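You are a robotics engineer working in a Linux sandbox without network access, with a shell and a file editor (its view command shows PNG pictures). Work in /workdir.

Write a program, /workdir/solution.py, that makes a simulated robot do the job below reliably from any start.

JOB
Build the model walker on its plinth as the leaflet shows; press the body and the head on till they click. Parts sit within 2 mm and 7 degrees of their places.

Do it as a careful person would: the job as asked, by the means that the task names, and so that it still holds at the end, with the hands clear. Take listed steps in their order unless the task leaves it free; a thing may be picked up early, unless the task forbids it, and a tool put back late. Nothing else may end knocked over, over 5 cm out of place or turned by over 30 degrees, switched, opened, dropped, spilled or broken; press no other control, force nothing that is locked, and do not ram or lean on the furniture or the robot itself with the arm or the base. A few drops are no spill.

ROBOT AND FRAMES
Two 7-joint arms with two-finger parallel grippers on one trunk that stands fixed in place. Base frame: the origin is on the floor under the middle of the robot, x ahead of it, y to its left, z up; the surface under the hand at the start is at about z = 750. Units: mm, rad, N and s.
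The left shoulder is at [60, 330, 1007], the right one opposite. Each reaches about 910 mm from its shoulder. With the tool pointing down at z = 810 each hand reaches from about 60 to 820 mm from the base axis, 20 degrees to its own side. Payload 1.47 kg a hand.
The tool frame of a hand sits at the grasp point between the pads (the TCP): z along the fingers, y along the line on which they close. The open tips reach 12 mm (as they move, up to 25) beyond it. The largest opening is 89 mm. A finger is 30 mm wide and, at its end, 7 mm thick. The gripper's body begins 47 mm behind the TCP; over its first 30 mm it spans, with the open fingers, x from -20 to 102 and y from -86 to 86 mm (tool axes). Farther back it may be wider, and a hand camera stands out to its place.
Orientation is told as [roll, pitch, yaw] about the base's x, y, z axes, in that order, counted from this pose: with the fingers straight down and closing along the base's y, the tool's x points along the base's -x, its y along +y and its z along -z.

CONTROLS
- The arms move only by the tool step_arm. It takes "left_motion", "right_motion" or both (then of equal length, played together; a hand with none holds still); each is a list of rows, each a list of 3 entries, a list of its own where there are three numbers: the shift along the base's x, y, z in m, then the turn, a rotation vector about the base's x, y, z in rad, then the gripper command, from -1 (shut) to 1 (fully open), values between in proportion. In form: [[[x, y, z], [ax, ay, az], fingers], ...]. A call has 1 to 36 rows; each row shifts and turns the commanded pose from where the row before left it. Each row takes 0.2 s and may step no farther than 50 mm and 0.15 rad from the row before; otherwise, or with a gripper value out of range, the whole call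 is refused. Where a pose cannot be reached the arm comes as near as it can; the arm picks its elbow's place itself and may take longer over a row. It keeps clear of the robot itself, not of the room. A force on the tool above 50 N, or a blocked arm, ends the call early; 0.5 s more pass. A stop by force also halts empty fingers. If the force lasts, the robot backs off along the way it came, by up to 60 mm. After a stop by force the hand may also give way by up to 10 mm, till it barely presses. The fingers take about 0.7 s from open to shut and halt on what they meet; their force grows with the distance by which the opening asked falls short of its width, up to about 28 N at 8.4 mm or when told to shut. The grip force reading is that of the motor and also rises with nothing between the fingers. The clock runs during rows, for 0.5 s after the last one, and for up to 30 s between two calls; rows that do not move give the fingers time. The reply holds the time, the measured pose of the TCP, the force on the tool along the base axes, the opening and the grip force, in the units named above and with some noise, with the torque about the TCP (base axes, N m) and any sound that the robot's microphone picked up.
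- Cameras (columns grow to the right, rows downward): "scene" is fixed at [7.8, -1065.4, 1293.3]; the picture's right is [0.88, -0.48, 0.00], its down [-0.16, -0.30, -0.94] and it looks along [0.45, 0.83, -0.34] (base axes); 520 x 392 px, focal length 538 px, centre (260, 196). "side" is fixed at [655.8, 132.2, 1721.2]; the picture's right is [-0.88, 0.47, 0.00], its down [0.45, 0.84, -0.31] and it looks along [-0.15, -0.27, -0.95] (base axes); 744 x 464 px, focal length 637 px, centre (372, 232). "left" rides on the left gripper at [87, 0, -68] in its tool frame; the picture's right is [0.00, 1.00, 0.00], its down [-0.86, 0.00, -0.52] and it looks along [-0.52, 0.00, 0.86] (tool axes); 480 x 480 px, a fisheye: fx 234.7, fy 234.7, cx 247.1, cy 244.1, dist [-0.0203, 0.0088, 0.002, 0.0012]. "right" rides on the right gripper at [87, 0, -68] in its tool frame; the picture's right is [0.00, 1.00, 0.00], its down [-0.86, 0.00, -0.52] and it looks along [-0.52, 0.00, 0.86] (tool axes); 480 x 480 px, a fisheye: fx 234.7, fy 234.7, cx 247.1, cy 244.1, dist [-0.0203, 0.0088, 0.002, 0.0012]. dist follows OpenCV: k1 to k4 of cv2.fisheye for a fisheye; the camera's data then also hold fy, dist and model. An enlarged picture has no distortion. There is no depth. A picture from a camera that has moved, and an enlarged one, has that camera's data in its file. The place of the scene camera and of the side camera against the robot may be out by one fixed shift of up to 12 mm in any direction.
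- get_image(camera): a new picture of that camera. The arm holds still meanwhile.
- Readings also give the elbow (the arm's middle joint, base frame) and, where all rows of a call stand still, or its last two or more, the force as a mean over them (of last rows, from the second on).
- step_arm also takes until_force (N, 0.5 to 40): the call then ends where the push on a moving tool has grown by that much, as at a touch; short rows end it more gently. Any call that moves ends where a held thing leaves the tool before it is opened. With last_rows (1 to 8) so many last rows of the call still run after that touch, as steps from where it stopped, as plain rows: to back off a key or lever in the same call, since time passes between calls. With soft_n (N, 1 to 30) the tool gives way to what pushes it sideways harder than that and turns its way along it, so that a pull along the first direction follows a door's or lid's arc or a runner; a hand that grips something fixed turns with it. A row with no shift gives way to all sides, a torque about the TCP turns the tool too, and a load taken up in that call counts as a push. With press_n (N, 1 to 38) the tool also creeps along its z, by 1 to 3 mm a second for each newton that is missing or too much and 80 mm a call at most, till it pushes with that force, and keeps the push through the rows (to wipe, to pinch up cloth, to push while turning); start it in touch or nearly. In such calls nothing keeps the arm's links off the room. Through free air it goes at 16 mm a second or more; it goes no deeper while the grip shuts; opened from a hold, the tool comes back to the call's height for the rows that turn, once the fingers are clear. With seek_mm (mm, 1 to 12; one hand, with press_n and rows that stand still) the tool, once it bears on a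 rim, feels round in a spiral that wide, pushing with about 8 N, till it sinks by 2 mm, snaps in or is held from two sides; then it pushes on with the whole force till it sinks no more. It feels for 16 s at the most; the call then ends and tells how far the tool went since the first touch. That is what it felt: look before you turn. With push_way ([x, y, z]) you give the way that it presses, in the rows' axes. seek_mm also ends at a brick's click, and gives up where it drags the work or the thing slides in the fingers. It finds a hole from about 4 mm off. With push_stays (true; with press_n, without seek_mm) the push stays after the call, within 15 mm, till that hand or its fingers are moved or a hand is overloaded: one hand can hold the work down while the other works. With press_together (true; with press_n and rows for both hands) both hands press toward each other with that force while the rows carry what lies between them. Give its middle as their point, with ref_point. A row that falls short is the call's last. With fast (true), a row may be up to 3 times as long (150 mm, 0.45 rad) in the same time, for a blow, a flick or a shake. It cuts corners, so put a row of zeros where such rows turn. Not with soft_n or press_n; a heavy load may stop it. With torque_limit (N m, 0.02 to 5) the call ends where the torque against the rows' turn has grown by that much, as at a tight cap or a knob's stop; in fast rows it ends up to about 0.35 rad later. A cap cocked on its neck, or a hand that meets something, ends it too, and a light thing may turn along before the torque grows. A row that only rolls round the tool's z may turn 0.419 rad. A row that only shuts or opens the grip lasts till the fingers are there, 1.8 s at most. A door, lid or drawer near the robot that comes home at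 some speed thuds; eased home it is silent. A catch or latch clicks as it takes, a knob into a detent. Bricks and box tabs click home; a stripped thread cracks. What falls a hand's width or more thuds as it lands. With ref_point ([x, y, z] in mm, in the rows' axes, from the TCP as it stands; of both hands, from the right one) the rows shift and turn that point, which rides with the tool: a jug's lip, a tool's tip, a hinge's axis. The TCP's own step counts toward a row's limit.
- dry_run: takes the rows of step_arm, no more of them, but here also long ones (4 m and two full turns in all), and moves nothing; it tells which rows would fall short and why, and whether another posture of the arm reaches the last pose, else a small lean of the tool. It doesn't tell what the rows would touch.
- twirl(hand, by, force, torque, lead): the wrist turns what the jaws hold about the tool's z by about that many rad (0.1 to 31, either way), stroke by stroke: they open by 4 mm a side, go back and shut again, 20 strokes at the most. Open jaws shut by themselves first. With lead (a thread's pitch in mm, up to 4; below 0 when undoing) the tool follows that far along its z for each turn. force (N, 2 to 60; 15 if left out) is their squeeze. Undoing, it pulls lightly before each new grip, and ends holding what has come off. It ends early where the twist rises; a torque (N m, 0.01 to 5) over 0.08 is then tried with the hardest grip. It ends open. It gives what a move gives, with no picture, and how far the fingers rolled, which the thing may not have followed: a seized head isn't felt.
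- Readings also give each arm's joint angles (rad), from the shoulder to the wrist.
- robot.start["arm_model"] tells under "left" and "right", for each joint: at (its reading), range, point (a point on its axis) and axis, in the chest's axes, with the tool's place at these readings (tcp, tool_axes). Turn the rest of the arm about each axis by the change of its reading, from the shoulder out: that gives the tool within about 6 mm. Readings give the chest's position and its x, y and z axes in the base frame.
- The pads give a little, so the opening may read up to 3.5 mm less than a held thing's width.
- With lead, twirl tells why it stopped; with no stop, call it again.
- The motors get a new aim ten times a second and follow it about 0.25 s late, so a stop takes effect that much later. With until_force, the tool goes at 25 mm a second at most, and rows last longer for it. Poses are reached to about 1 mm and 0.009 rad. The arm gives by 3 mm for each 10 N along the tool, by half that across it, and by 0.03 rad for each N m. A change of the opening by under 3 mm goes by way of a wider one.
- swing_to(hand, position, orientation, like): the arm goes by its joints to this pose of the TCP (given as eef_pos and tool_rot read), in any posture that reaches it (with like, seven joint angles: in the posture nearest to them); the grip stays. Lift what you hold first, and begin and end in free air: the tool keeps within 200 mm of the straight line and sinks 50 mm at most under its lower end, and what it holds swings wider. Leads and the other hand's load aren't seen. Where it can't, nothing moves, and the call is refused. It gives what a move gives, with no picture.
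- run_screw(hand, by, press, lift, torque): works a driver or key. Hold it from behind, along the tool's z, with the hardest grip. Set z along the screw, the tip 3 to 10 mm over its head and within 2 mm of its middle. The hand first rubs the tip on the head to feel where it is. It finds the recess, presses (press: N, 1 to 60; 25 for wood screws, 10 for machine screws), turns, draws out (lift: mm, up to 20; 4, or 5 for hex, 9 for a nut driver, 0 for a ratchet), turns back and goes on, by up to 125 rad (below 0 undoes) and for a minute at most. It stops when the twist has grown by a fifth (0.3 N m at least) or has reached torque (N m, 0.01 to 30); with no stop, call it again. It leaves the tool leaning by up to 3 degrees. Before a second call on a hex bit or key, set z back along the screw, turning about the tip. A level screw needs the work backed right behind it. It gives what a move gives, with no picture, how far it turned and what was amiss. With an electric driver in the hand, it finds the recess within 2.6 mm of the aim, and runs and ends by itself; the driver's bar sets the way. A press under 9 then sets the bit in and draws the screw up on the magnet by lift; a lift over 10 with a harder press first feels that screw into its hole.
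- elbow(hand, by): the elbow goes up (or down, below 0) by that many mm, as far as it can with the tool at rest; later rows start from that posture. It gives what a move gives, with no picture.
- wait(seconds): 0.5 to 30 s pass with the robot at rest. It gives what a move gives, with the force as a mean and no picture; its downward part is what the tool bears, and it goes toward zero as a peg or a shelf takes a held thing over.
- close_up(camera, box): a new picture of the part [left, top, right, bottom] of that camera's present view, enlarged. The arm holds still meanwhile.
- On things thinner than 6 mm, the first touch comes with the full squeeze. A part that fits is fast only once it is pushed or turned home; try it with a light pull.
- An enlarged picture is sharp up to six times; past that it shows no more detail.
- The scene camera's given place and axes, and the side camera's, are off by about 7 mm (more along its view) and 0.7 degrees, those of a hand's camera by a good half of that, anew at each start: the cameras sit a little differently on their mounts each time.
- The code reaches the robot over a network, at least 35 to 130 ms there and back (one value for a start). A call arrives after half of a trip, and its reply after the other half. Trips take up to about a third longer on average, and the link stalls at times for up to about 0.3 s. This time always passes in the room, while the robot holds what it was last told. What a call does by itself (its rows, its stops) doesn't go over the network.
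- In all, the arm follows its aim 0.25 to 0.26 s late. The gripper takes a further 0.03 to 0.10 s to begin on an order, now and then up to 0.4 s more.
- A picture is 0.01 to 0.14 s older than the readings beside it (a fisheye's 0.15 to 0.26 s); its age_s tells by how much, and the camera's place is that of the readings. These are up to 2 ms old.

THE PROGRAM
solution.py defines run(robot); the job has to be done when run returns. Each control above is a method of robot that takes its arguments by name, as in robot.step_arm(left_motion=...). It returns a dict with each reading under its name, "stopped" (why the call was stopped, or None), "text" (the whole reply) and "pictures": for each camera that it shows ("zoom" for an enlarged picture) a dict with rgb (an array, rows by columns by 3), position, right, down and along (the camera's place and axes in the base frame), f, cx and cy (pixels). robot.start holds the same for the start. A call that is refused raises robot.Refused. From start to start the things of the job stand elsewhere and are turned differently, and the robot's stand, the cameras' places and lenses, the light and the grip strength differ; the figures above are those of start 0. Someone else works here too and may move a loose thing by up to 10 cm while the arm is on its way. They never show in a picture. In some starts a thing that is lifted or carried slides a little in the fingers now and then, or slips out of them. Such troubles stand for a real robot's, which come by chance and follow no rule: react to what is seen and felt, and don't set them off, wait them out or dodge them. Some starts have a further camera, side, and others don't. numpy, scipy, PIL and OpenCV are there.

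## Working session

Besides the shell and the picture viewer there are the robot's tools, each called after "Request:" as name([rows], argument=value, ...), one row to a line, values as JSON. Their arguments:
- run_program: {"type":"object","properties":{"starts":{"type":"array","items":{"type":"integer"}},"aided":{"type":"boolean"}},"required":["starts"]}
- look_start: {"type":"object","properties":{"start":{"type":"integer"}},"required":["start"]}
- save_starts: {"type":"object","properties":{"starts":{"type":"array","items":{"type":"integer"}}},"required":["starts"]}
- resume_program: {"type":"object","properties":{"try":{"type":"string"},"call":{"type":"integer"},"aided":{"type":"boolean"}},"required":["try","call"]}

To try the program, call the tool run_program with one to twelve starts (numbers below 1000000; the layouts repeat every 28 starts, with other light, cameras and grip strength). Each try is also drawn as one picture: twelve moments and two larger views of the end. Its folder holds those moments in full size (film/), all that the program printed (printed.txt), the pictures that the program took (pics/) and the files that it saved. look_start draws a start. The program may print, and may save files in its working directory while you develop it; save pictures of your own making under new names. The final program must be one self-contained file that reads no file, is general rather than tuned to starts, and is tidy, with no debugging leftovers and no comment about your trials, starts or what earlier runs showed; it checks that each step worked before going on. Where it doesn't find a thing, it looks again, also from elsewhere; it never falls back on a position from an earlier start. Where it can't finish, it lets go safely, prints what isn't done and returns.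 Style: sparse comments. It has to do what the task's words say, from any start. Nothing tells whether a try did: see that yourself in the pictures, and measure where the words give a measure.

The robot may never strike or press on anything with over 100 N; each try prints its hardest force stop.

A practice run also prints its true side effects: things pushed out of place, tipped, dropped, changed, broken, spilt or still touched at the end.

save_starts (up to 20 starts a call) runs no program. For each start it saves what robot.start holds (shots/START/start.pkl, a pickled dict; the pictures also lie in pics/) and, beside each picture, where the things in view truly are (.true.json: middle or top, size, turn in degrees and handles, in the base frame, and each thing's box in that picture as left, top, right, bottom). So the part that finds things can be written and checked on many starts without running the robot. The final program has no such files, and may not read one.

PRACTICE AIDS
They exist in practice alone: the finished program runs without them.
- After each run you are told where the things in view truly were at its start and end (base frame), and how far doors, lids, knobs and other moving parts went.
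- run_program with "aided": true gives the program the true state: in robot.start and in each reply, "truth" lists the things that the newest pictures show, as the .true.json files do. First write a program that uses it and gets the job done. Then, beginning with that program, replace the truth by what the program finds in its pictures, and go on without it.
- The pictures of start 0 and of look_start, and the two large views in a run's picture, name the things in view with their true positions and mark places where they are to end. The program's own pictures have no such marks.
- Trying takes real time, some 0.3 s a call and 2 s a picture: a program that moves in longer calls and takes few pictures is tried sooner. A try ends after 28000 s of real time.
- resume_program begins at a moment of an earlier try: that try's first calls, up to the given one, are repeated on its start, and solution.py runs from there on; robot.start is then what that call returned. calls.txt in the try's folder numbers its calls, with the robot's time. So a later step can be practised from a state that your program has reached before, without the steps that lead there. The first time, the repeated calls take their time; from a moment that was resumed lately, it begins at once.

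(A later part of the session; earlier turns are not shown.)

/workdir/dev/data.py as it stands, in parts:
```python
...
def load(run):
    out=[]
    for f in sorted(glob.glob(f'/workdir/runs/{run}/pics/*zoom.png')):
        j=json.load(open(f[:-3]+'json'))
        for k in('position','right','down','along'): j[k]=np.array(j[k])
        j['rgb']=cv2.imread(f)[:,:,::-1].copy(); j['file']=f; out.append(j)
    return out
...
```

```bash
cd /workdir && sed -n '/attach 7 drill/,/drill is not to be seen/p' runs/027_start73/log.txt | sed -E 's/ +/ /g' | cut -c1-170 | head -60; echo; sed -n '/attach 7 drill/,/drill is not to be seen/p' runs/027_start76/log.txt | sed -E 's/ +/ /g' | cut -c1-170 | head -60; cat dev/t_ins.py
```

```text
 457 c286 attach 7 drill
 457 c286 grasp right drill w24.0 slant 0 tip [12 0 22] flaw 0.67
 466 c290 #98 track drill [453 -238 776] ag 80/78 moved 1.6/0.5 err [2.1 -0.1 0.6] yaw -0.2 tilt 0.3/0 v [107] 0.1s
 470 c292 step [-0.6 1.8 -35.5] uf 5 -> [447.9 -215.6 797.8] F [0.5 0.0 -0.5] op 33.8 
 470 c293 => True op 23.8
 479 c297 #99 track drill [544 -80 945] ag 80/77 moved 8.4/4.7 err [0.4 -0.5 0.4] yaw 0.5 tilt 4.9/5 v [108] 0.1s
 479 c297 #100 track drill [544 -80 945] ag 80/77 moved 8.4/4.7 err [0.5 -0.5 0.4] yaw 0.7 tilt 4.8/5 v [108] 0.1s
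 479 c298 #101 track body [524 -38 883] ag 93/85 moved 0.7/0.3 err [0.3 0.1 0.5] yaw -0.4 tilt 0.3/0 v [109] 0.1s
 486 c303 #102 track drill [546 -81 872] ag 81/79 moved 0.3/0.4 err [0.0 -0.5 -0.4] yaw -0.1 tilt 0.6/0 v [110] 0.1s
 486 c303 #103 track drill [546 -81 872] ag 81/79 moved 0.4/0.6 err [0.0 -0.5 -0.4] yaw -0.3 tilt 0.7/0 v [110] 0.1s
 486 c304 #104 track body [524 -38 882] ag 90/84 moved 0.6/0.4 err [-0.2 0.2 0.3] yaw -0.5 tilt 0.2/0 v [111] 0.1s
 491 c308 push_home [14.8 0.2 0.1]
 494 c309 step [-11.7 11.9 -0.0] uf 3.5 -> [557.3 -73.5 900.1] F [0.1 -0.6 -0.4] op 23.8 
 496 c311 #105 track drill [534 -69 872] ag 78/75 moved 0.8/0.3 err [-0.1 -0.4 0.4] yaw 0.5 tilt 0.6/0 v [112] 0.1s
 496 c311 #106 track drill [534 -69 872] ag 79/78 moved 0.9/0.6 err [-0.1 -0.3 0.5] yaw 1.0 tilt 0.6/0 v [112] 0.1s
 496 c312 => True [1.2 0.0 0.4]
 501 c315 check_seat 
 501 c316 #107 track body [524 -38 882] ag 91/86 moved 0.1/0.6 err [-0.1 0.1 0.3] yaw 0.5 tilt 0.6/0 v [114] 0.1s
 501 c317 #108 track drill [535 -70 870] ag 79/84 moved 2.6/5.3 err [0.5 -0.2 -0.9] yaw 0.2 tilt 4.6/5 v [115] 0.1s
 501 c317 => [1.8 0.0 -2.1] 4.9 deg
 501 c317 nudge (6, 7)
 503 c320 #109 track body [524 -38 882] ag 89/84 moved 0.4/0.5 err [0.3 0.0 0.3] yaw 0.4 tilt 0.5/0 v [116] 0.1s
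 509 c323 step [-0.4 -1.0 -60.9] uf 5 -> [475.3 9.9 905.0] F [0.7 -0.5 0.0] op 6.1 
 512 c324 step [9.1 -8.2 0.7] uf 4 -> [484.5 3.2 906.9] F [-0.6 -1.0 0.5] op 6.1 
 521 c328 step [-0.2 0.8 -59.0] uf 5 -> [573.1 -87.6 907.0] F [0.0 -0.2 -0.5] op 6.1 
 524 c329 step [-10.4 9.2 -0.4] uf 4 -> [562.4 -78.0 907.7] F [0.4 -1.2 -0.3] op 6.1 
 531 c333 check_seat 
 531 c334 #110 track body [524 -37 882] ag 90/84 moved 0.8/0.3 err [0.0 -0.2 0.2] yaw -0.3 tilt 0.5/0 v [117] 0.1s
 531 c335 #111 track claw [493 -25 871] ag 75/57 moved 2.0/2.7 err [0.5 -0.4 -0.5] yaw 0.2 tilt 3.1/5 v [118] 0.1s
 531 c335 => [-1.3 0.0 -1.5] 2.7 deg
 531 c335 check_seat 
 531 c336 #112 track body [524 -37 882] ag 90/83 moved 0.0/0.0 err [0.0 -0.1 0.2] yaw -0.3 tilt 0.5/0 v [119] 0.1s
 531 c337 #113 track drill [534 -69 871] ag 77/89 moved 1.6/3.1 err [0.2 -0.9 -0.1] yaw 0.6 tilt 2.6/3 v [120] 0.1s
 531 c337 => [1.1 -0.1 -1.2] 3.1 deg
 531 c337 attach 8 head
 531 c337 grasp left head w24.2 slant 0 tip [0 -0 7] flaw 0.46
 543 c340 #114 track head [681 178 769] ag 89/70 moved 1.2/0.3 err [1.8 1.2 -0.2] yaw -0.1 tilt 0.5/0 v [121] 0.1s
 547 c342 step [-0.8 -0.5 -36.7] uf 5 -> [678.8 177.6 789.1] F [-0.5 0.4 -0.2] op 34.2 
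 548 c343 => True op 23.9
 556 c347 #115 track head [522 -37 941] ag 84/71 moved 1.4/0.4 err [-0.6 -0.1 0.3] yaw -0.2 tilt 0.7/1 v [122] 0.1s
 556 c347 #116 track head [522 -37 941] ag 83/72 moved 1.5/0.5 err [-0.6 -0.0 0.4] yaw -0.2 tilt 0.5/1 v [122] 0.1s
 556 c348 #117 track body [524 -37 882] ag 89/82 moved 0.8/0.7 err [-0.3 0.5 0.5] yaw -0.3 tilt 0.5/0 v [123] 0.1s
 562 c353 #118 track head [523 -38 926] ag 78/77 moved 0.7/0.3 err [-0.7 -0.7 0.5] yaw 0.5 tilt 0.9/1 v [124] 0.0s
 562 c353 #119 track head [523 -38 926] ag 78/79 moved 0.7/0.5 err [-0.6 -0.7 0.5] yaw 0.6 tilt 0.9/1 v [124] 0.1s
 562 c354 #120 track body [524 -37 883] ag 84/75 moved 0.3/0.2 err [-0.1 0.3 0.6] yaw -0.3 tilt 0.6/0 v [125] 0.1s
 567 c358 push_home [0.4 -0.0 12.0]
 569 c359 step [-0.1 -0.1 -14.0] uf 5 -> [524.7 -37.0 935.4] F [-0.1 0.5 -0.2] op 23.9 stopped in row 8 (left hand): the force on the tool changed 
 571 c360 step [0.1 0.1 -6.5] uf 5 -> [524.6 -37.3 935.2] F [-0.8 1.0 0.7] op 23.9 stopped in row 5 (left hand): the force on the tool changed 
 574 c361 step [-0.1 -0.1 -12.3] uf 20 -> [525.4 -37.7 930.3] F [-2.7 0.1 10.0] op 23.9 snap
 575 c362 => True [0.3 0.8 -0.2]
 580 c365 check_seat 
 580 c366 #121 track body [524 -37 882] ag 90/83 moved 0.6/0.4 err [0.3 1.2 0.3] yaw -0.5 tilt 0.4/0 v [126] 0.1s
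 580 c367 #122 track head [524 -37 911] ag 85/58 moved 0.9/2.1 err [0.0 0.6 0.2] yaw 0.5 tilt 1.4/0 v [127] 0.1s
 580 c367 => [0.1 0.1 0.2] 1.7 deg
 580 c367 inspect 
 597 c375 review 
 597 c375 #123 track plinth [524 -38 775] ag 79/87 moved 0.6/0.1 err [0.5 0.1 0.3] yaw -0.1 tilt 0.1/0 v [128, 129, 130] 0.5s
 597 c375 #124 track leg [509 -30 810] ag 64/62 moved 1.0/0.7 err [0.2 0.7 0.1] yaw -0.7 tilt 0.4/0 v [128, 129, 130] 0.3s
 597 c375 #125 track leg [531 -52 810] ag 83/75 moved 0.6/0.2 err [0.7 0.9 0.3] yaw 1.0 tilt 0.1/0 v [128, 129, 130] 0.4s
 597 c375 #126 track hip [523 -39 851] ag 59/64 DOUBT moved 0.9/0.9 err [0.6 1.0 1.1] yaw 0.1 tilt 0.3/0 v [128, 129, 130] 0.6s

 433 c269 attach 7 drill
 433 c269 grasp right drill w24.0 slant 0 tip [12 0 22] flaw 0.67
 440 c273 #98 track drill [676 -119 784] ag 84/86 moved 0.9/0.7 err [0.5 -1.8 -0.4] yaw -0.8 tilt 0.4/0 v [100] 0.1s
 444 c275 step [0.8 0.6 -36.9] uf 5 -> [687.8 -99.3 803.7] F [-0.8 0.3 1.0] op 33.4 
 445 c276 => True op 23.8
 449 c279 #99 track drill [433 6 947] ag 70/70 moved 1.8/0.1 err [-1.1 -0.7 -1.0] yaw 0.5 tilt 0.5/0 v [101] 0.2s
 449 c279 #100 track drill [433 7 947] ag 68/64 moved 1.7/2.7 err [-0.9 -0.4 -1.2] yaw -1.5 tilt 1.6/0 v [101] 0.2s
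 449 c280 #101 track body [404 44 873] ag 88/87 moved 0.8/0.6 err [0.3 -0.3 0.1] yaw -0.5 tilt 0.2/0 v [102] 0.1s
 456 c285 #102 track drill [433 5 863] ag 77/69 moved 0.8/0.2 err [-0.9 -1.1 -0.4] yaw 0.5 tilt 0.2/1 v [103] 0.1s
 456 c285 #103 track drill [433 5 862] ag 76/72 moved 0.8/2.2 err [-0.9 -0.8 -0.6] yaw -1.0 tilt 1.3/1 v [103] 0.1s
 456 c286 #104 track body [404 44 873] ag 85/72 moved 0.7/0.2 err [-0.4 -0.4 -0.0] yaw -0.5 tilt 0.2/0 v [104] 0.1s
 461 c290 push_home [15.2 0.2 0.4]
 465 c291 step [-14.1 9.7 0.1] uf 3.5 -> [440.5 17.8 882.2] F [0.3 0.2 -1.7] op 23.8 
 467 c293 #105 track drill [421 13 862] ag 72/69 moved 0.4/0.7 err [-0.9 -1.1 -0.5] yaw 0.5 tilt 0.8/1 v [105] 0.1s
 467 c293 #106 track drill [421 14 862] ag 73/71 moved 0.6/1.8 err [-1.3 -0.4 -0.9] yaw -0.9 tilt 1.3/1 v [105] 0.1s
 469 c295 => True [1.9 -0.9 -0.5]
 473 c298 check_seat 
 473 c299 #107 track body [404 44 872] ag 79/88 moved 0.5/0.8 err [-0.4 -0.2 -0.5] yaw -0.3 tilt 0.1/0 v [107] 0.1s
 473 c300 #108 track drill [420 14 861] ag 73/80 moved 1.0/4.7 err [-0.4 -1.1 -0.9] yaw -0.7 tilt 4.0/4 v [108] 0.1s
 473 c300 => [1.8 -0.1 -1.0] 3.9 deg
 473 c300 nudge (6, 7)
 479 c303 #109 track body [405 43 872] ag 88/89 moved 1.3/0.4 err [0.8 -0.6 -0.9] yaw -0.3 tilt 0.3/0 v [109] 0.1s
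 485 c306 step [0.8 -0.6 -60.0] uf 5 -> [348.0 83.7 896.5] F [0.0 -0.2 0.2] op 4.7 
 488 c307 step [10.6 -8.5 -0.7] uf 4 -> [358.8 74.6 896.1] F [-1.5 0.8 0.0] op 4.7 
 498 c311 step [-1.5 -1.1 -60.7] uf 5 -> [460.4 2.8 895.5] F [-0.6 0.7 -0.6] op 4.7 
 501 c312 step [-10.4 7.7 0.7] uf 4 -> [451.0 10.7 897.5] F [0.6 -0.4 1.4] op 5.3 
 507 c316 check_seat 
 507 c317 #110 track body [404 44 872] ag 90/90 moved 0.9/0.2 err [0.5 -0.9 -0.6] yaw -0.5 tilt 0.3/0 v [110] 0.1s
 507 c318 #111 track claw [372 50 861] ag 76/81 moved 2.1/2.9 err [0.5 -0.6 -1.3] yaw -0.3 tilt 3.1/3 v [111] 0.1s
 507 c318 => [-1.1 0.0 -1.7] 2.9 deg
 507 c318 check_seat 
 507 c319 #112 track body [404 44 872] ag 90/88 moved 0.1/0.0 err [0.4 -0.8 -0.6] yaw -0.5 tilt 0.3/0 v [112] 0.1s
 507 c320 #113 track drill [420 14 861] ag 77/90 moved 2.1/4.7 err [0.5 -1.5 -1.0] yaw -0.4 tilt 4.5/5 v [113] 0.1s
 507 c320 => [1.7 0.2 -1.3] 4.7 deg
 507 c320 attach 8 head
 507 c320 grasp left head w24.2 slant 1 tip [0 -0 7] flaw 0.46
 516 c324 #114 track head [726 118 768] ag 91/74 moved 0.9/0.7 err [2.1 -1.9 -0.7] yaw 0.1 tilt 0.4/0 v [114] 0.1s
 520 c326 step [0.2 -0.3 -35.7] uf 5 -> [725.7 118.5 788.7] F [-0.6 -0.1 -0.5] op 33.8 
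 521 c327 => True op 24.3
 526 c331 #115 track head [405 43 932] ag 85/79 moved 1.7/0.2 err [0.2 -1.8 -0.3] yaw -0.5 tilt 0.3/0 v [115] 0.1s
 526 c331 #116 track head [405 43 932] ag 84/81 moved 1.7/0.4 err [0.2 -1.8 -0.3] yaw -0.2 tilt 0.1/0 v [115] 0.1s
 526 c332 #117 track body [405 43 873] ag 79/78 moved 0.9/0.4 err [0.7 -1.6 -0.1] yaw -0.4 tilt 0.4/0 v [116] 0.1s
 531 c337 #118 track head [404 42 917] ag 80/85 moved 0.6/0.1 err [0.3 -2.2 -1.1] yaw -1.0 tilt 0.4/0 v [117] 0.1s
 531 c337 #119 track head [404 42 917] ag 80/85 moved 0.6/0.3 err [0.2 -2.2 -1.1] yaw -0.9 tilt 0.6/0 v [117] 0.1s
 531 c338 #120 track body [405 44 873] ag 80/74 moved 0.3/0.3 err [0.7 -1.5 0.2] yaw -0.4 tilt 0.7/0 v [118] 0.1s
 536 c342 push_home [-0.1 -0.2 11.1]
 539 c343 step [-0.1 -0.1 -13.0] uf 5 -> [404.4 43.2 926.3] F [-0.7 0.6 0.9] op 24.4 stopped in row 9 (left hand): the force on the tool changed 
 540 c344 step [-1.2 0.4 -6.5] uf 5 -> [404.1 43.5 925.4] F [0.2 1.1 0.0] op 24.4 stopped in row 4 (left hand): the force on the tool changed 
 543 c345 step [-0.1 -0.1 -11.7] uf 20 -> [405.0 43.4 920.6] F [-1.5 -0.2 11.1] op 24.4 snap
 544 c346 => True [-0.1 0.3 -0.8]
 549 c349 check_seat 
 549 c350 #121 track body [405 44 872] ag 85/81 moved 1.0/0.9 err [0.4 -1.3 -0.6] yaw 0.0 tilt 0.1/0 v [119] 0.1s
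 549 c351 #122 track head [405 42 900] ag 85/52 moved 1.0/0.5 err [0.6 -1.6 -2.1] yaw -0.0 tilt 0.3/0 v [120] 0.4s
 549 c351 => [0.2 -0.6 -1.3] 0.4 deg
 549 c351 inspect 
 562 c358 review 
 562 c358 #123 track plinth [405 44 766] ag 55/78 DOUBT moved 0.7/0.3 err [0.5 -0.3 0.3] yaw 0.1 tilt 0.1/0 v [121, 122, 123] 0.4s
 562 c358 #124 track leg [389 48 801] ag 89/83 moved 1.3/0.5 err [-0.3 -0.1 -0.2] yaw -0.2 tilt 0.5/0 v [121, 122, 123] 0.3s
 562 c358 #125 track leg [414 31 801] ag 88/70 moved 0.7/0.3 err [0.9 -0.3 0.3] yaw 0.3 tilt 0.1/0 v [121, 122, 123] 0.3s
 562 c358 #126 track hip [403 42 841] ag 35/69 DOUBT moved 0.5/0.7 err [0.3 -0.1 0.5] yaw 0.1 tilt 0.8/0 v [121, 122, 123] 0.3s
"""true state round each arm insertion"""
import sys,re,pickle,numpy as np,glob,os
for d in sys.argv[1:]:
    d='/workdir/runs/'+d
    if not os.path.exists(d+'/dev.pkl'): continue
    V=pickle.load(open(d+'/dev.pkl','rb'))['views']; L=open(d+'/log.txt').read().split('\n'); kind=None
    def tr(n,name):
        c=[x for x in V[n]['truth'] if x['name']==name]; return c[0] if c else None
    for i,l in enumerate(L):
        m=re.search(r'attach \d (\w+)',l)
        if m: kind=m.group(1)
        if 'push_home' in l and kind in('claw','drill'):
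            vs=lambda lines:[int(x) for l in lines for x in re.findall(r' v \[(\d+)',l)]
            pre=vs(L[i-4:i])[-1]; j=next(j for j in range(i,len(L)) if '=>' in L[j]); mid=vs(L[i:j]); post=vs(L[j:j+5])
            if not mid or not post: continue
            whole='plinth' in L[i-1]
            b0,b1,b2=(tr(n,'walker body') for n in(pre,mid[0],post[0])); a1,a2=(tr(n,kind+' arm') for n in(mid[0],post[1] if len(post)>1 else post[0]))
            if None in (b0,b1,b2,a1,a2): print(d[-11:],kind,'?'); continue
            y=np.radians(b0['yaw']); s=1 if kind=='claw' else -1; w=s*np.array([np.cos(y),np.sin(y),0])
            f=lambda a,b:(np.array(a['centre'])-b['centre'])@w
            print(d[-11:],kind,'whole' if whole else 'own  ','body moved held %.1f after %.1f | arm short vs body held %.1f vs rest %.1f after %.1f tilt %d'%(f(b1,b0),f(b2,b0),-28.6-f(a1,b1),-28.6-f(a1,b2),-28.6-f(a2,b2),a2['tilt']),L[j].split('=>')[1],'STOP' if 'force' in L[i+1] or 'touch' in L[i+1] else '')
```

```bash
cd /workdir; cat dev/arms.py; cat > dev/t_arm2.py <<'E'
"""arms' true state (in the body frame) in each view after they are on"""
import sys,pickle,numpy as np
for d in sys.argv[1:]:
    V=pickle.load(open('/workdir/runs/'+d+'/dev.pkl','rb'))['views']
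    T={}
    for l in open('/workdir/runs/'+d+'/calls.txt'):
        p=l.split()
        T[l]=1
    print(d)
    for n,v in enumerate(V):
        tr={x['name']:x for x in v['truth']}
        if 'walker body' not in tr or tr['walker body']['centre'][2]<860: continue
        b=tr['walker body']; y=np.radians(b['yaw']); R=np.array([[np.cos(y),-np.sin(y),0],[np.sin(y),np.cos(y),0],[0,0,1]])
        s=''
        for k in('claw arm','drill arm'):
            if k in tr:
                q=(np.array(tr[k]['centre'])-b['centre'])@R
                if np.abs(q).max()<140: s+=' %s %s tilt %d yaw %d'%(k[:2],q.round(0),tr[k]['tilt'],tr[k]['yaw']-b['yaw'])
        if s: print(n,'c%d'%v['call'],b['centre'],b['tilt'],s)
E
python dev/t_arm2.py 027_start73 | sed -n '12,50p'
```

```text
import sys,pickle,numpy as np,re
sys.path.insert(0,'dev'); from score import C,P
for run in sys.argv[1:]:
    D=pickle.load(open(f'runs/{run}/dev.pkl','rb')); tt={}
    for l in open(f'runs/{run}/log.txt'):
        m=re.match(r'\s*(\d+) c(\d+)\s+(.*)',l)
        if m: tt.setdefault(int(m[2]),[int(m[1]),[]])[1].append(m[3][:14])
    last=None; pc=0
    for v in D['views']:
        T={x['name']:x for x in v['truth']}
        if 'walker body' not in T: continue
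        b=T['walker body']; a=np.radians(b['yaw']); R=np.array([[np.cos(a),-np.sin(a),0],[np.sin(a),np.cos(a),0],[0,0,1]]); out=[]
        for n,k in(('claw arm','claw'),('drill arm','drill')):
            if n in T:
                d=R.T@(np.array(T[n]['centre'])-b['centre'])-(np.add(P[k][0],C[k])-np.add(P['body'][0],C['body']))
                if np.linalg.norm(d)<8: out.append('%s %5.1f %5.1f %5.1f t%s y%.1f'%(k,*d,T[n]['tilt'],(T[n]['yaw']-b['yaw']+180)%360-180))
        ev=[e for c in range(pc+1,v['call']+1) for e in tt.get(c,[0,[]])[1] if re.match('nudge|push_home|attach|reseat',e)]; pc=v['call']
        t=max([tt[c][0] for c in tt if c<=v['call']] or [0])
        if out and (out!=last or ev): print(t,'body',b['centre'],b['tilt'],' | '.join(out),ev)
        last=out
109 c298 [524.0, -38.0, 882.0] 0  cl [-30. -13. -11.] tilt 4 yaw -1 dr [ 42. -14.  64.] tilt 5 yaw -1
110 c303 [524.0, -38.0, 882.0] 0  cl [-30. -13. -11.] tilt 4 yaw -1 dr [ 45. -14. -10.] tilt 0 yaw 0
111 c304 [524.0, -38.0, 882.0] 0  cl [-30. -13. -11.] tilt 4 yaw -1 dr [ 45. -14. -10.] tilt 0 yaw 0
112 c311 [524.0, -38.0, 882.0] 0  cl [-30. -14. -11.] tilt 5 yaw 0 dr [ 29. -14. -10.] tilt 0 yaw 0
113 c312 [524.0, -38.0, 882.0] 0  cl [-30. -14. -11.] tilt 5 yaw 0 dr [ 29. -14. -10.] tilt 0 yaw 0
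114 c316 [524.0, -38.0, 882.0] 0  cl [-30. -14. -11.] tilt 5 yaw 0 dr [ 30. -15. -11.] tilt 5 yaw 0
115 c317 [524.0, -38.0, 882.0] 0  cl [-30. -14. -11.] tilt 5 yaw 0 dr [ 30. -15. -11.] tilt 5 yaw 0
116 c320 [524.0, -38.0, 882.0] 0  cl [-30. -14. -11.] tilt 5 yaw 0 dr [ 30. -15. -11.] tilt 5 yaw 0
117 c334 [524.0, -37.0, 882.0] 0  cl [-30. -13. -11.] tilt 5 yaw -1 dr [ 29. -15. -11.] tilt 3 yaw -1
118 c335 [524.0, -37.0, 882.0] 0  cl [-30. -13. -11.] tilt 5 yaw -1 dr [ 29. -15. -11.] tilt 3 yaw -1
119 c336 [524.0, -37.0, 882.0] 0  cl [-30. -13. -11.] tilt 5 yaw -1 dr [ 29. -15. -11.] tilt 3 yaw -1
120 c337 [524.0, -37.0, 882.0] 0  cl [-30. -13. -11.] tilt 5 yaw -1 dr [ 29. -15. -11.] tilt 3 yaw -1
121 c340 [524.0, -37.0, 882.0] 0  cl [-30. -13. -11.] tilt 5 yaw -1 dr [ 29. -15. -11.] tilt 3 yaw -1
122 c347 [524.0, -37.0, 882.0] 0  cl [-30. -13. -11.] tilt 5 yaw -1 dr [ 29. -15. -11.] tilt 3 yaw -1
123 c348 [524.0, -37.0, 882.0] 0  cl [-30. -13. -11.] tilt 5 yaw -1 dr [ 29. -15. -11.] tilt 3 yaw -1
124 c353 [524.0, -37.0, 882.0] 0  cl [-30. -13. -11.] tilt 5 yaw -1 dr [ 30. -16. -11.] tilt 3 yaw -1
125 c354 [524.0, -37.0, 882.0] 0  cl [-30. -13. -11.] tilt 5 yaw -1 dr [ 30. -16. -11.] tilt 3 yaw -1
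126 c366 [524.0, -38.0, 882.0] 0  cl [-30. -12. -11.] tilt 5 yaw -1 dr [ 77.  52. -98.] tilt 88 yaw 215
127 c367 [524.0, -38.0, 882.0] 0  cl [-30. -12. -11.] tilt 5 yaw -1 dr [ 77.  52. -98.] tilt 88 yaw 215
128 c369 [524.0, -38.0, 882.0] 0  cl [-30. -12. -11.] tilt 5 yaw -1 dr [ 77.  52. -98.] tilt 88 yaw 215
129 c372 [524.0, -38.0, 882.0] 0  cl [-30. -12. -11.] tilt 5 yaw -1 dr [ 77.  52. -98.] tilt 88 yaw 215
130 c375 [524.0, -38.0, 882.0] 0  cl [-30. -12. -11.] tilt 5 yaw -1 dr [ 77.  52. -98.] tilt 88 yaw 215
131 c380 [524.0, -38.0, 882.0] 0  cl [-30. -12. -11.] tilt 5 yaw -1 dr [ 77.  52. -98.] tilt 88 yaw 215
132 c381 [524.0, -38.0, 882.0] 0  cl [-30. -12. -11.] tilt 5 yaw -1 dr [ 77.  52. -98.] tilt 88 yaw 215
133 c382 [524.0, -38.0, 882.0] 0  cl [-30. -12. -11.] tilt 5 yaw -1 dr [ 77.  52. -98.] tilt 88 yaw 215
134 c383 [524.0, -38.0, 882.0] 0  cl [-30. -12. -11.] tilt 5 yaw -1 dr [ 77.  52. -98.] tilt 88 yaw 215
135 c384 [524.0, -38.0, 882.0] 0  cl [-30. -12. -11.] tilt 5 yaw -1 dr [ 77.  52. -98.] tilt 88 yaw 215
136 c385 [524.0, -38.0, 882.0] 0  cl [-30. -12. -11.] tilt 5 yaw -1 dr [ 77.  52. -98.] tilt 88 yaw 215
137 c386 [524.0, -38.0, 882.0] 0  cl [-30. -12. -11.] tilt 5 yaw -1 dr [ 77.  52. -98.] tilt 88 yaw 215
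138 c387 [524.0, -38.0, 882.0] 0  cl [-30. -12. -11.] tilt 5 yaw -1 dr [ 77.  52. -98.] tilt 88 yaw 215
139 c388 [524.0, -38.0, 882.0] 0  cl [-30. -12. -11.] tilt 5 yaw -1 dr [ 77.  52. -98.] tilt 88 yaw 215
140 c389 [524.0, -38.0, 882.0] 0  cl [-30. -12. -11.] tilt 5 yaw -1 dr [ 77.  52. -98.] tilt 88 yaw 215
141 c390 [524.0, -38.0, 882.0] 0  cl [-30. -12. -11.] tilt 5 yaw -1 dr [ 77.  52. -98.] tilt 88 yaw 215
142 c391 [524.0, -38.0, 882.0] 0  cl [-30. -12. -11.] tilt 5 yaw -1 dr [ 77.  52. -98.] tilt 88 yaw 215
143 c392 [524.0, -38.0, 882.0] 0  cl [-30. -12. -11.] tilt 5 yaw -1 dr [ 77.  52. -98.] tilt 88 yaw 215
144 c393 [524.0, -38.0, 882.0] 0  cl [-30. -12. -11.] tilt 5 yaw -1 dr [ 77.  52. -98.] tilt 88 yaw 215
145 c394 [524.0, -38.0, 882.0] 0  cl [-30. -12. -11.] tilt 5 yaw -1 dr [ 77.  52. -98.] tilt 88 yaw 215
146 c395 [524.0, -38.0, 882.0] 0  cl [-30. -12. -11.] tilt 5 yaw -1 dr [ 77.  52. -98.] tilt 88 yaw 215
147 c396 [524.0, -38.0, 882.0] 0  cl [-30. -12. -11.] tilt 5 yaw -1 dr [ 77.  52. -98.] tilt 88 yaw 215
```

```bash
cd /workdir && sed -n '316,350p' runs/027_start76/calls.txt | cut -c1-160; ls runs/027_start76 runs/027_start76/pics | head -20; ls dev; grep -n "resume" -r dev/*.py dev/*.sh | head
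```

```text
316 506.7 s step_arm
317 506.8 s close_up
318 507.0 s close_up
319 507.2 s close_up
320 507.4 s close_up
321 512.6 s swing_to
322 515.0 s swing_to
323 515.8 s step_arm
324 515.9 s close_up
325 517.3 s step_arm
326 519.7 s step_arm
327 520.7 s step_arm
328 522.5 s step_arm
329 524.9 s swing_to
330 525.8 s swing_to
331 525.9 s close_up
332 526.1 s close_up
333 527.6 s step_arm
334 528.8 s step_arm
335 530.0 s step_arm
336 531.1 s step_arm
337 531.2 s close_up
338 531.4 s close_up
339 532.8 s step_arm
340 533.9 s step_arm
341 535.1 s step_arm
342 536.3 s step_arm
343 538.6 s step_arm
344 540.1 s step_arm
345 542.9 s step_arm
346 544.4 s step_arm
347 545.4 s step_arm
348 547.4 s step_arm
349 549.0 s step_arm
350 549.0 s close_up
runs/027_start76:
calls.txt
dev.pkl
film
film.png
log.txt
pics
printed.txt
solution.py

runs/027_start76/pics:
000_left.json
000_left.png
000_right.json
000_right.png
000_scene.json
000_scene.png
000_side.json
000_side.png
005_left.json
__pycache__
arms.py
ba.py
boot.pkl
boot.py
box.json
brief.sh
cache
cal.pkl
collect.py
data.py
ds.py
e1.py
e2.py
e3.py
e4.py
e5.py
fitdev.py
grps.py
hook.py
init.py
lab.py
m1.py
m2.py
m3.py
mk.sh
mlib.py
models.py
mont.py
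ov.py
pal.py
pix.npy
pix.py
score.py
show.py
state.pkl
stitch.py
t_arm2.py
t_cal.py
t_col.py
t_drop.py
t_held.py
t_ins.py
t_lean.py
t_plan.py
t_rec.py
t_rev.py
t_sheet.py
t_spot.py
t_stuck.py
t_track.py
und.py
xlib.py
dev/hook.py:84:    if os.path.exists('/workdir/dev/resume.pkl'):
dev/hook.py:85:        D=_pk.load(open('/workdir/dev/resume.pkl','rb')); P={h:robot.get_image(camera=h) for h in('left','right')}
dev/hook.py:89:    if os.path.exists('/workdir/dev/resume.pkl'):
```

```bash
cd /workdir && cat > dev/e6.py <<'E'
import numpy as np, json
def run(robot):
    P=json.load(open('/workdir/dev/e6.json')); H=P['hand']; st={'r':robot.start}
    def show(tag):
        r=robot.get_image(camera='scene'); t=r['truth']; t=t if isinstance(t,list) else t['things']; T={x['name']:x for x in t}
        p=T['display plinth']; y=np.radians(p['yaw']); R=np.array([[np.cos(y),-np.sin(y),0],[np.sin(y),np.cos(y),0],[0,0,1]])
        q=st['r']
        print('%-8s'%tag,'%.1f'%q['t'],q[H+'_eef_pos'],q[H+'_wrist_force'],q.get('heard') or '',' '.join('%s %s t%d y%d'%(k[:2] if k[0]!='w' else k[7:9],((np.array(T[k]['centre'])-p['centre'])@R).round().astype(int).tolist(),T[k]['tilt'],T[k]['yaw']-p['yaw']) for k in('walker body','walker head','claw arm','drill arm') if k in T))
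    def step(d,speed,f=-1,rest=1,**k):
        n=int(max(1,np.ceil(np.linalg.norm(d)/(speed/5))))
        st['r']=robot.step_arm(**{H+'_motion':[[(np.array(d)/n/1000).tolist(),[0,0,0],f]]*n+[[[0,0,0],[0,0,0],f]]*rest},**k); return st['r']
    z=lambda:st['r'][H+'_eef_pos'][2]
    show('start')
    exec(P['code'],dict(locals(),np=np))
E
cat > dev/e6.json <<'E'
{"hand":"left","code":"step([0,0,-13],8,until_force=5);show('probe')\nstep([0,0,-6.5],8,until_force=5);show('probe')\nz0=z();r=step([0,0,-11.7],6,until_force=20);show('press')\nstep([0,0,11.7-(z0-z())],10);show('ease')\nstep([0,0,0],10,f=-.23,rest=0);show('open')\nstep([0,0,36],30,f=-.23);show('back')"}
E
cp dev/e6.py solution.py
```

```text
(no output)
```

Request:
resume_program(try="027_start76", call=342, aided=true)

```text
start 76: the program ran to its end; ended at 548 s after 13 calls; force stops 0; side effects: none; picture: runs/028_start76/film.png
truly, at the start (base frame, mm): display plinth middle [484.0, 44.0, 775.0], turned -35.0 degrees; walker leg middle [476.0, -73.0, 792.0], turned -153.0 degrees; walker leg middle [436.0, -244.0, 783.0], turned 50.0 degrees; walker hip block middle [498.0, -183.0, 774.0], turned -128.0 degrees; engine pack middle [598.0, 175.0, 782.0], turned 173.0 degrees; claw arm middle [730.0, 176.0, 784.0], turned 31.0 degrees; drill arm middle [676.0, -117.0, 784.0], turned 23.0 degrees; walker body middle [623.0, 62.0, 785.0], turned 114.0 degrees; walker head middle [724.0, 120.0, 769.0], turned 5.0 degrees; cream project board middle [605.0, -29.0, 754.0], turned -93.0 degrees
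truly, at the end (base frame, mm): display plinth middle [404.0, 44.0, 766.0], turned -35.0 degrees; walker leg middle [389.0, 48.0, 801.0], turned -35.0 degrees; walker leg middle [413.0, 31.0, 801.0], turned -35.0 degrees; walker hip block middle [403.0, 43.0, 841.0], turned -35.0 degrees; engine pack middle [421.0, 68.0, 876.0], turned -35.0 degrees; claw arm middle [372.0, 51.0, 862.0], turned -35.0 degrees; drill arm middle [422.0, 16.0, 862.0], turned -33.0 degrees; walker body middle [404.0, 45.0, 873.0], turned -35.0 degrees; walker head middle [404.0, 45.0, 902.0], turned -35.0 degrees; cream project board middle [605.0, -29.0, 754.0], turned -93.0 degrees
start    536.3 [403.4, 43.7, 932.8] [0.0, 1.0, 0.3]  bo [-1, 1, 107] t0 y0 he [-1, 1, 147] t1 y0 cl [-30, -13, 96] t4 y0 dr [29, -14, 96] t5 y0
probe    538.4 [404.7, 43.3, 928.5] [-0.4, 0.7, 0.5]  bo [0, 0, 107] t0 y0 he [1, 2, 143] t1 y0 cl [-30, -13, 96] t4 y0 dr [30, -15, 96] t5 y0
probe    540.4 [404.6, 43.4, 925.8] [-0.4, 0.4, -2.3]  bo [0, 1, 107] t1 y0 he [0, 1, 141] t1 y0 cl [-29, -12, 96] t4 y0 dr [31, -13, 96] t5 y2
press    543.2 [404.8, 43.4, 920.9] [-1.1, -0.5, 9.4] snap bo [0, 1, 107] t1 y0 he [1, 2, 136] t0 y0 cl [-29, -12, 96] t4 y0 dr [32, -12, 96] t5 y2
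ease     544.8 [403.6, 44.5, 921.2] [0.6, 0.5, -1.2]  bo [-1, 2, 107] t1 y0 he [-1, 2, 136] t1 y0 cl [-31, -12, 96] t4 y0 dr [30, -12, 96] t5 y2
open     545.9 [403.4, 44.0, 922.2] [0.6, 0.5, 0.1]  bo [-1, 1, 107] t0 y0 he [-1, 1, 136] t0 y0 cl [-30, -13, 96] t4 y0 dr [31, -13, 96] t5 y2
back     548.0 [403.5, 42.7, 957.8] [0.7, 0.5, -0.2]  bo [-1, 1, 107] t0 y0 he [-1, 1, 136] t0 y0 cl [-30, -13, 96] t4 y0 dr [31, -13, 96] t5 y2
```

```bash
cd /workdir; ls runs/027_start76/pics | sed -n '1,400p' | grep -E "^3[3-5]" | tr '\n' ' '; ls runs/027_start76/film
```

```text
334_zoom.json 334_zoom.png 335_zoom.json 335_zoom.png 340_zoom.json 340_zoom.png 341_zoom.json 341_zoom.png 344_zoom.json 344_zoom.png 359_zoom.json 359_zoom.png 00_0s.png
01_25s.png
02_66s.png
03_94s.png
04_141s.png
05_176s.png
06_251s.png
07_313s.png
08_437s.png
09_540s.png
10_702s.png
11_772s.png
```

```bash
cd /workdir && cat > dev/e6.py <<'E'
import numpy as np, json
def run(robot):
    P=json.load(open('/workdir/dev/e6.json')); H=P['hand']; st={'r':robot.start}; last={}
    def truth():
        r=robot.get_image(camera='scene'); t=r['truth']; t=t if isinstance(t,list) else t['things']; return {x['name']:x for x in t}
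    p=truth()['display plinth']; y=np.radians(p['yaw']); R=np.array([[np.cos(y),-np.sin(y),0],[np.sin(y),np.cos(y),0],[0,0,1]])
    def show(tag):
        T=truth(); q=st['r']; b=T['walker body']; f=lambda v:','.join('%.0f'%x for x in v)
        print(tag,','.join('%.1f'%x for x in (np.array(q[H+'_eef_pos'])-p['centre'])@R),'F',f(np.array(q[H+'_wrist_force'])@R),q.get('heard') or '','B',f((np.array(b['centre'])-p['centre'])@R),'t%d'%b['tilt'],
              *['%s %s t%d y%d'%(k[0],f((np.array(T[k]['centre'])-b['centre'])@R),T[k]['tilt'],T[k]['yaw']-b['yaw']) for k in('claw arm','drill arm') if k in T])
    def step(d,speed,f=-1,rest=1,**k):
        n=int(max(1,np.ceil(np.linalg.norm(d)/(speed/5)))); d=R@d
        st['r']=robot.step_arm(**{H+'_motion':[[(np.array(d)/n/1000).tolist(),[0,0,0],f]]*n+[[[0,0,0],[0,0,0],f]]*rest},**k); return st['r']
    z=lambda:st['r'][H+'_eef_pos'][2]
    def usual(off):
        step([0,0,-13],8,until_force=5);show('probe')
        step([*off,-6.5],8,until_force=5);show('probe')
        z0=z();step([0,0,-11.7],6,until_force=20);show('press')
        step([0,0,11.7-(z0-z())],10);show('ease')
        step([0,0,0],10,f=-.23,rest=0);show('open')
        step([0,0,36],30,f=-.23);show('back')
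    exec(P['code'],dict(locals(),np=np))
E
echo '{"hand":"left","code":"usual([-2,0])"}' > dev/e6.json; cp dev/e6.py solution.py
```

```text
(no output)
```

Request:
resume_program(try="027_start76", call=342, aided=true)

```text
start 76: the program ran to its end; ended at 548 s after 13 calls; force stops 0; side effects: none; picture: runs/029_start76/film.png
truly, at the start (base frame, mm): display plinth middle [484.0, 44.0, 775.0], turned -35.0 degrees; walker leg middle [476.0, -73.0, 792.0], turned -153.0 degrees; walker leg middle [436.0, -244.0, 783.0], turned 50.0 degrees; walker hip block middle [498.0, -183.0, 774.0], turned -128.0 degrees; engine pack middle [598.0, 175.0, 782.0], turned 173.0 degrees; claw arm middle [730.0, 176.0, 784.0], turned 31.0 degrees; drill arm middle [676.0, -117.0, 784.0], turned 23.0 degrees; walker body middle [623.0, 62.0, 785.0], turned 114.0 degrees; walker head middle [724.0, 120.0, 769.0], turned 5.0 degrees; cream project board middle [605.0, -29.0, 754.0], turned -93.0 degrees
truly, at the end (base frame, mm): display plinth middle [404.0, 44.0, 766.0], turned -35.0 degrees; walker leg middle [389.0, 48.0, 801.0], turned -35.0 degrees; walker leg middle [413.0, 31.0, 801.0], turned -35.0 degrees; walker hip block middle [403.0, 43.0, 841.0], turned -35.0 degrees; engine pack middle [421.0, 68.0, 876.0], turned -35.0 degrees; claw arm middle [372.0, 51.0, 862.0], turned -35.0 degrees; drill arm middle [422.0, 16.0, 862.0], turned -33.0 degrees; walker body middle [404.0, 45.0, 873.0], turned -35.0 degrees; walker head middle [404.0, 45.0, 902.0], turned -35.0 degrees; cream project board middle [605.0, -29.0, 754.0], turned -93.0 degrees
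probe 0.9,-0.0,162.3 F -1,0,0  B 0,1,107 t1 c -30,-13,-11 t4 y0 d 31,-13,-11 t5 y2
probe 0.1,-0.3,159.9 F 1,-0,-0  B 0,1,107 t1 c -30,-13,-11 t4 y0 d 31,-14,-11 t5 y2
press 1.4,0.1,154.9 F -2,-0,8 snap B 1,2,107 t1 c -30,-13,-11 t4 y0 d 31,-15,-11 t6 y2
ease -0.3,0.3,155.1 F 0,-1,-1  B -0,2,107 t1 c -30,-14,-11 t4 y0 d 31,-15,-11 t5 y2
open -0.4,0.2,156.3 F -0,-0,-0  B -1,1,107 t0 c -30,-13,-11 t4 y0 d 31,-13,-11 t5 y2
back 1.3,-0.4,192.4 F -0,0,1  B -1,1,107 t0 c -30,-13,-11 t4 y0 d 31,-13,-11 t5 y2
```

```bash
cd /workdir && for d in runs/02[67]_start*; do echo -n "$(basename $d): "; awk '/nudge \(6, 7\)/{n++; s=s" |"} /check_seat/{c=1} /attach|reseat|inspect/{on=0} /nudge \(6, 7\)/{on=1} on&&/=> \[/{sub(/.*=> /,""); s=s" "$0} END{print s}' $d/log.txt; done; cat dev/score.py; python dev/arms.py 027_start72 | tail -22
```

```text
026_start61: 
026_start65:  | [-1.7 0.2 -1.7] 4.6 deg [1.2 -0.1 -1.2] 2.5 deg | [-1.0 0.3 -1.3] 3.1 deg [1.2 0.0 -1.1] 2.1 deg
026_start68:  | [-1.8 0.1 -1.2] 4.2 deg [0.1 0.1 -0.7] 0.6 deg | [-1.7 -0.1 -1.3] 4.1 deg [0.2 0.4 -0.7] 2.0 deg
026_start69:  | [-1.2 0.0 -1.3] 3.5 deg [2.0 0.4 -1.6] 3.7 deg | [-1.7 0.1 -1.5] 2.7 deg [1.1 0.3 -1.1] 2.5 deg
026_start70:  | [-1.2 0.2 -1.2] 2.6 deg [1.7 -0.1 -1.6] 4.1 deg | [-1.0 0.2 -1.6] 3.2 deg [0.5 0.0 -1.0] 0.5 deg
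026_start88:  | [-1.5 0.1 -1.4] 3.7 deg [0.6 0.2 -0.9] 2.8 deg | [-1.6 0.4 -1.2] 4.0 deg [0.1 0.4 -0.7] 0.6 deg
027_start71:  | [-1.5 0.1 -0.5] 2.9 deg [-0.0 0.4 -0.2] 0.4 deg | [-1.9 -0.0 -0.8] 4.2 deg [0.5 0.1 -0.6] 2.8 deg
027_start72:  | [-1.2 0.0 -1.2] 2.7 deg [0.7 0.2 -1.0] 2.7 deg | [-1.1 0.3 -1.1] 2.8 deg [0.0 0.2 -0.7] 0.6 deg
027_start73:  | [-1.3 0.0 -1.5] 2.7 deg [1.1 -0.1 -1.2] 3.1 deg | [-1.6 0.4 -1.5] 3.5 deg [1.2 0.1 -1.6] 3.3 deg | [-1.2 0.1 -1.5] 2.9 deg [1.1 0.2 -1.2] 3.1 deg
027_start74:  | [-0.9 0.2 -1.6] 2.0 deg [0.9 0.3 -0.6] 3.2 deg | [-1.0 0.1 -1.4] 2.1 deg [0.9 0.3 -0.7] 3.1 deg
027_start75:  | [-2.0 0.1 -1.7] 4.6 deg [0.7 0.3 -1.0] 2.5 deg | [-1.4 0.4 -1.3] 3.4 deg [0.6 0.3 -0.8] 2.5 deg
027_start76:  | [-1.1 0.0 -1.7] 2.9 deg [1.7 0.2 -1.3] 4.7 deg | [-0.9 0.2 -1.4] 2.7 deg [0.4 0.3 -0.9] 1.4 deg | [-1.0 0.1 -1.6] 2.9 deg [0.8 0.4 -0.9] 2.9 deg
"""score.py RUN...: true end state of each part in the plinth's frame, from the last truths the hook saw (aided) or from pasted text"""
import sys,re,numpy as np
C={'leg':(0,-5.1,33.7),'hip':(0,-2,15.55),'body':(0,-.15,26.15),'engine':(0,.2,23.6),'claw':(5.55,-12.6,25.3),'drill':(-5.55,-14.15,24.95),'head':(0,-.6,10.65)}
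P={'leg':[(-15,0,18),(15,0,18)],'hip':[(0,0,76.3)],'body':[(0,1,97.35)],'engine':[(0,29.2,103.35)],'claw':[(-34,0,88.25)],'drill':[(34,0,88.25)],'head':[(0,.5,141.55)]}
def score(line):
    T=[(n.strip(),np.array(eval(c)),float(y)) for n,c,y in re.findall(r'([a-z ]+) middle (\[[^\]]*\]), turned (-?[\d.]+)',line)]
    _,c0,y0=[t for t in T if 'plinth' in t[0]][0]; a=np.radians(y0); R=np.array([[np.cos(a),-np.sin(a),0],[np.sin(a),np.cos(a),0],[0,0,1]]); o=c0-[0,0,16.1]; out=[]
    for n,c,y in T:
        k=[k for k in C if k in n]
        if k:
            d=min((R.T@(c-o)-np.add(p,C[k[0]]) for p in P[k[0]]),key=np.linalg.norm); out.append('%s(%.1f %.1f %.1f|%d)'%(k[0],*d,(y-y0+180)%360-180))
    return ' '.join(out)
if __name__=='__main__':
    for l in sys.stdin:
        if 'middle' in l: print(score(l))
363 body [585.0, -10.0, 882.0] 0 claw  -0.8   0.2  -0.0 t1 y-1.0 ['push_home [-14']
368 body [584.0, -10.0, 882.0] 0 claw  -2.1   0.8  -1.0 t5 y0.0 []
368 body [584.0, -10.0, 882.0] 0 claw  -2.1   0.8  -1.0 t5 y0.0 ['attach 7 drill']
413 body [583.0, -9.0, 882.0] 0 claw  -1.8  -0.1  -1.0 t5 y0.0 | drill   1.7   1.1   0.3 t1 y0.0 ['push_home [15.']
419 body [583.0, -9.0, 882.0] 0 claw  -1.8  -0.1  -1.0 t5 y0.0 | drill   1.7   1.1  -0.7 t4 y0.0 []
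419 body [583.0, -9.0, 882.0] 0 claw  -1.8  -0.1  -1.0 t5 y0.0 | drill   1.7   1.1  -0.7 t4 y0.0 ['nudge (6, 7)']
449 body [583.0, -9.0, 882.0] 0 claw  -0.8   0.2  -1.0 t4 y0.0 | drill   0.8   0.7  -0.7 t3 y0.0 []
449 body [583.0, -9.0, 882.0] 0 claw  -0.8   0.2  -1.0 t4 y0.0 | drill   0.8   0.7  -0.7 t3 y0.0 ['attach 8 head']
474 body [583.0, -9.0, 882.0] 0 claw  -0.8   0.2  -1.0 t5 y0.0 | drill   1.7   1.1  -0.7 t3 y0.0 []
492 body [584.0, -9.0, 882.0] 0 claw  -2.1   0.8  -1.0 t5 y0.0 | drill   1.7   1.1  -0.7 t5 y0.0 ['push_home [-0.']
508 body [584.0, -9.0, 882.0] 0 claw  -2.1   0.8  -1.0 t5 y0.0 | drill   1.7   1.1  -0.7 t5 y0.0 ['nudge (6, 7)']
547 body [584.0, -9.0, 882.0] 0 claw  -0.8   0.2  -1.0 t3 y0.0 | drill  -0.2   0.4  -0.7 t0 y0.0 []
```

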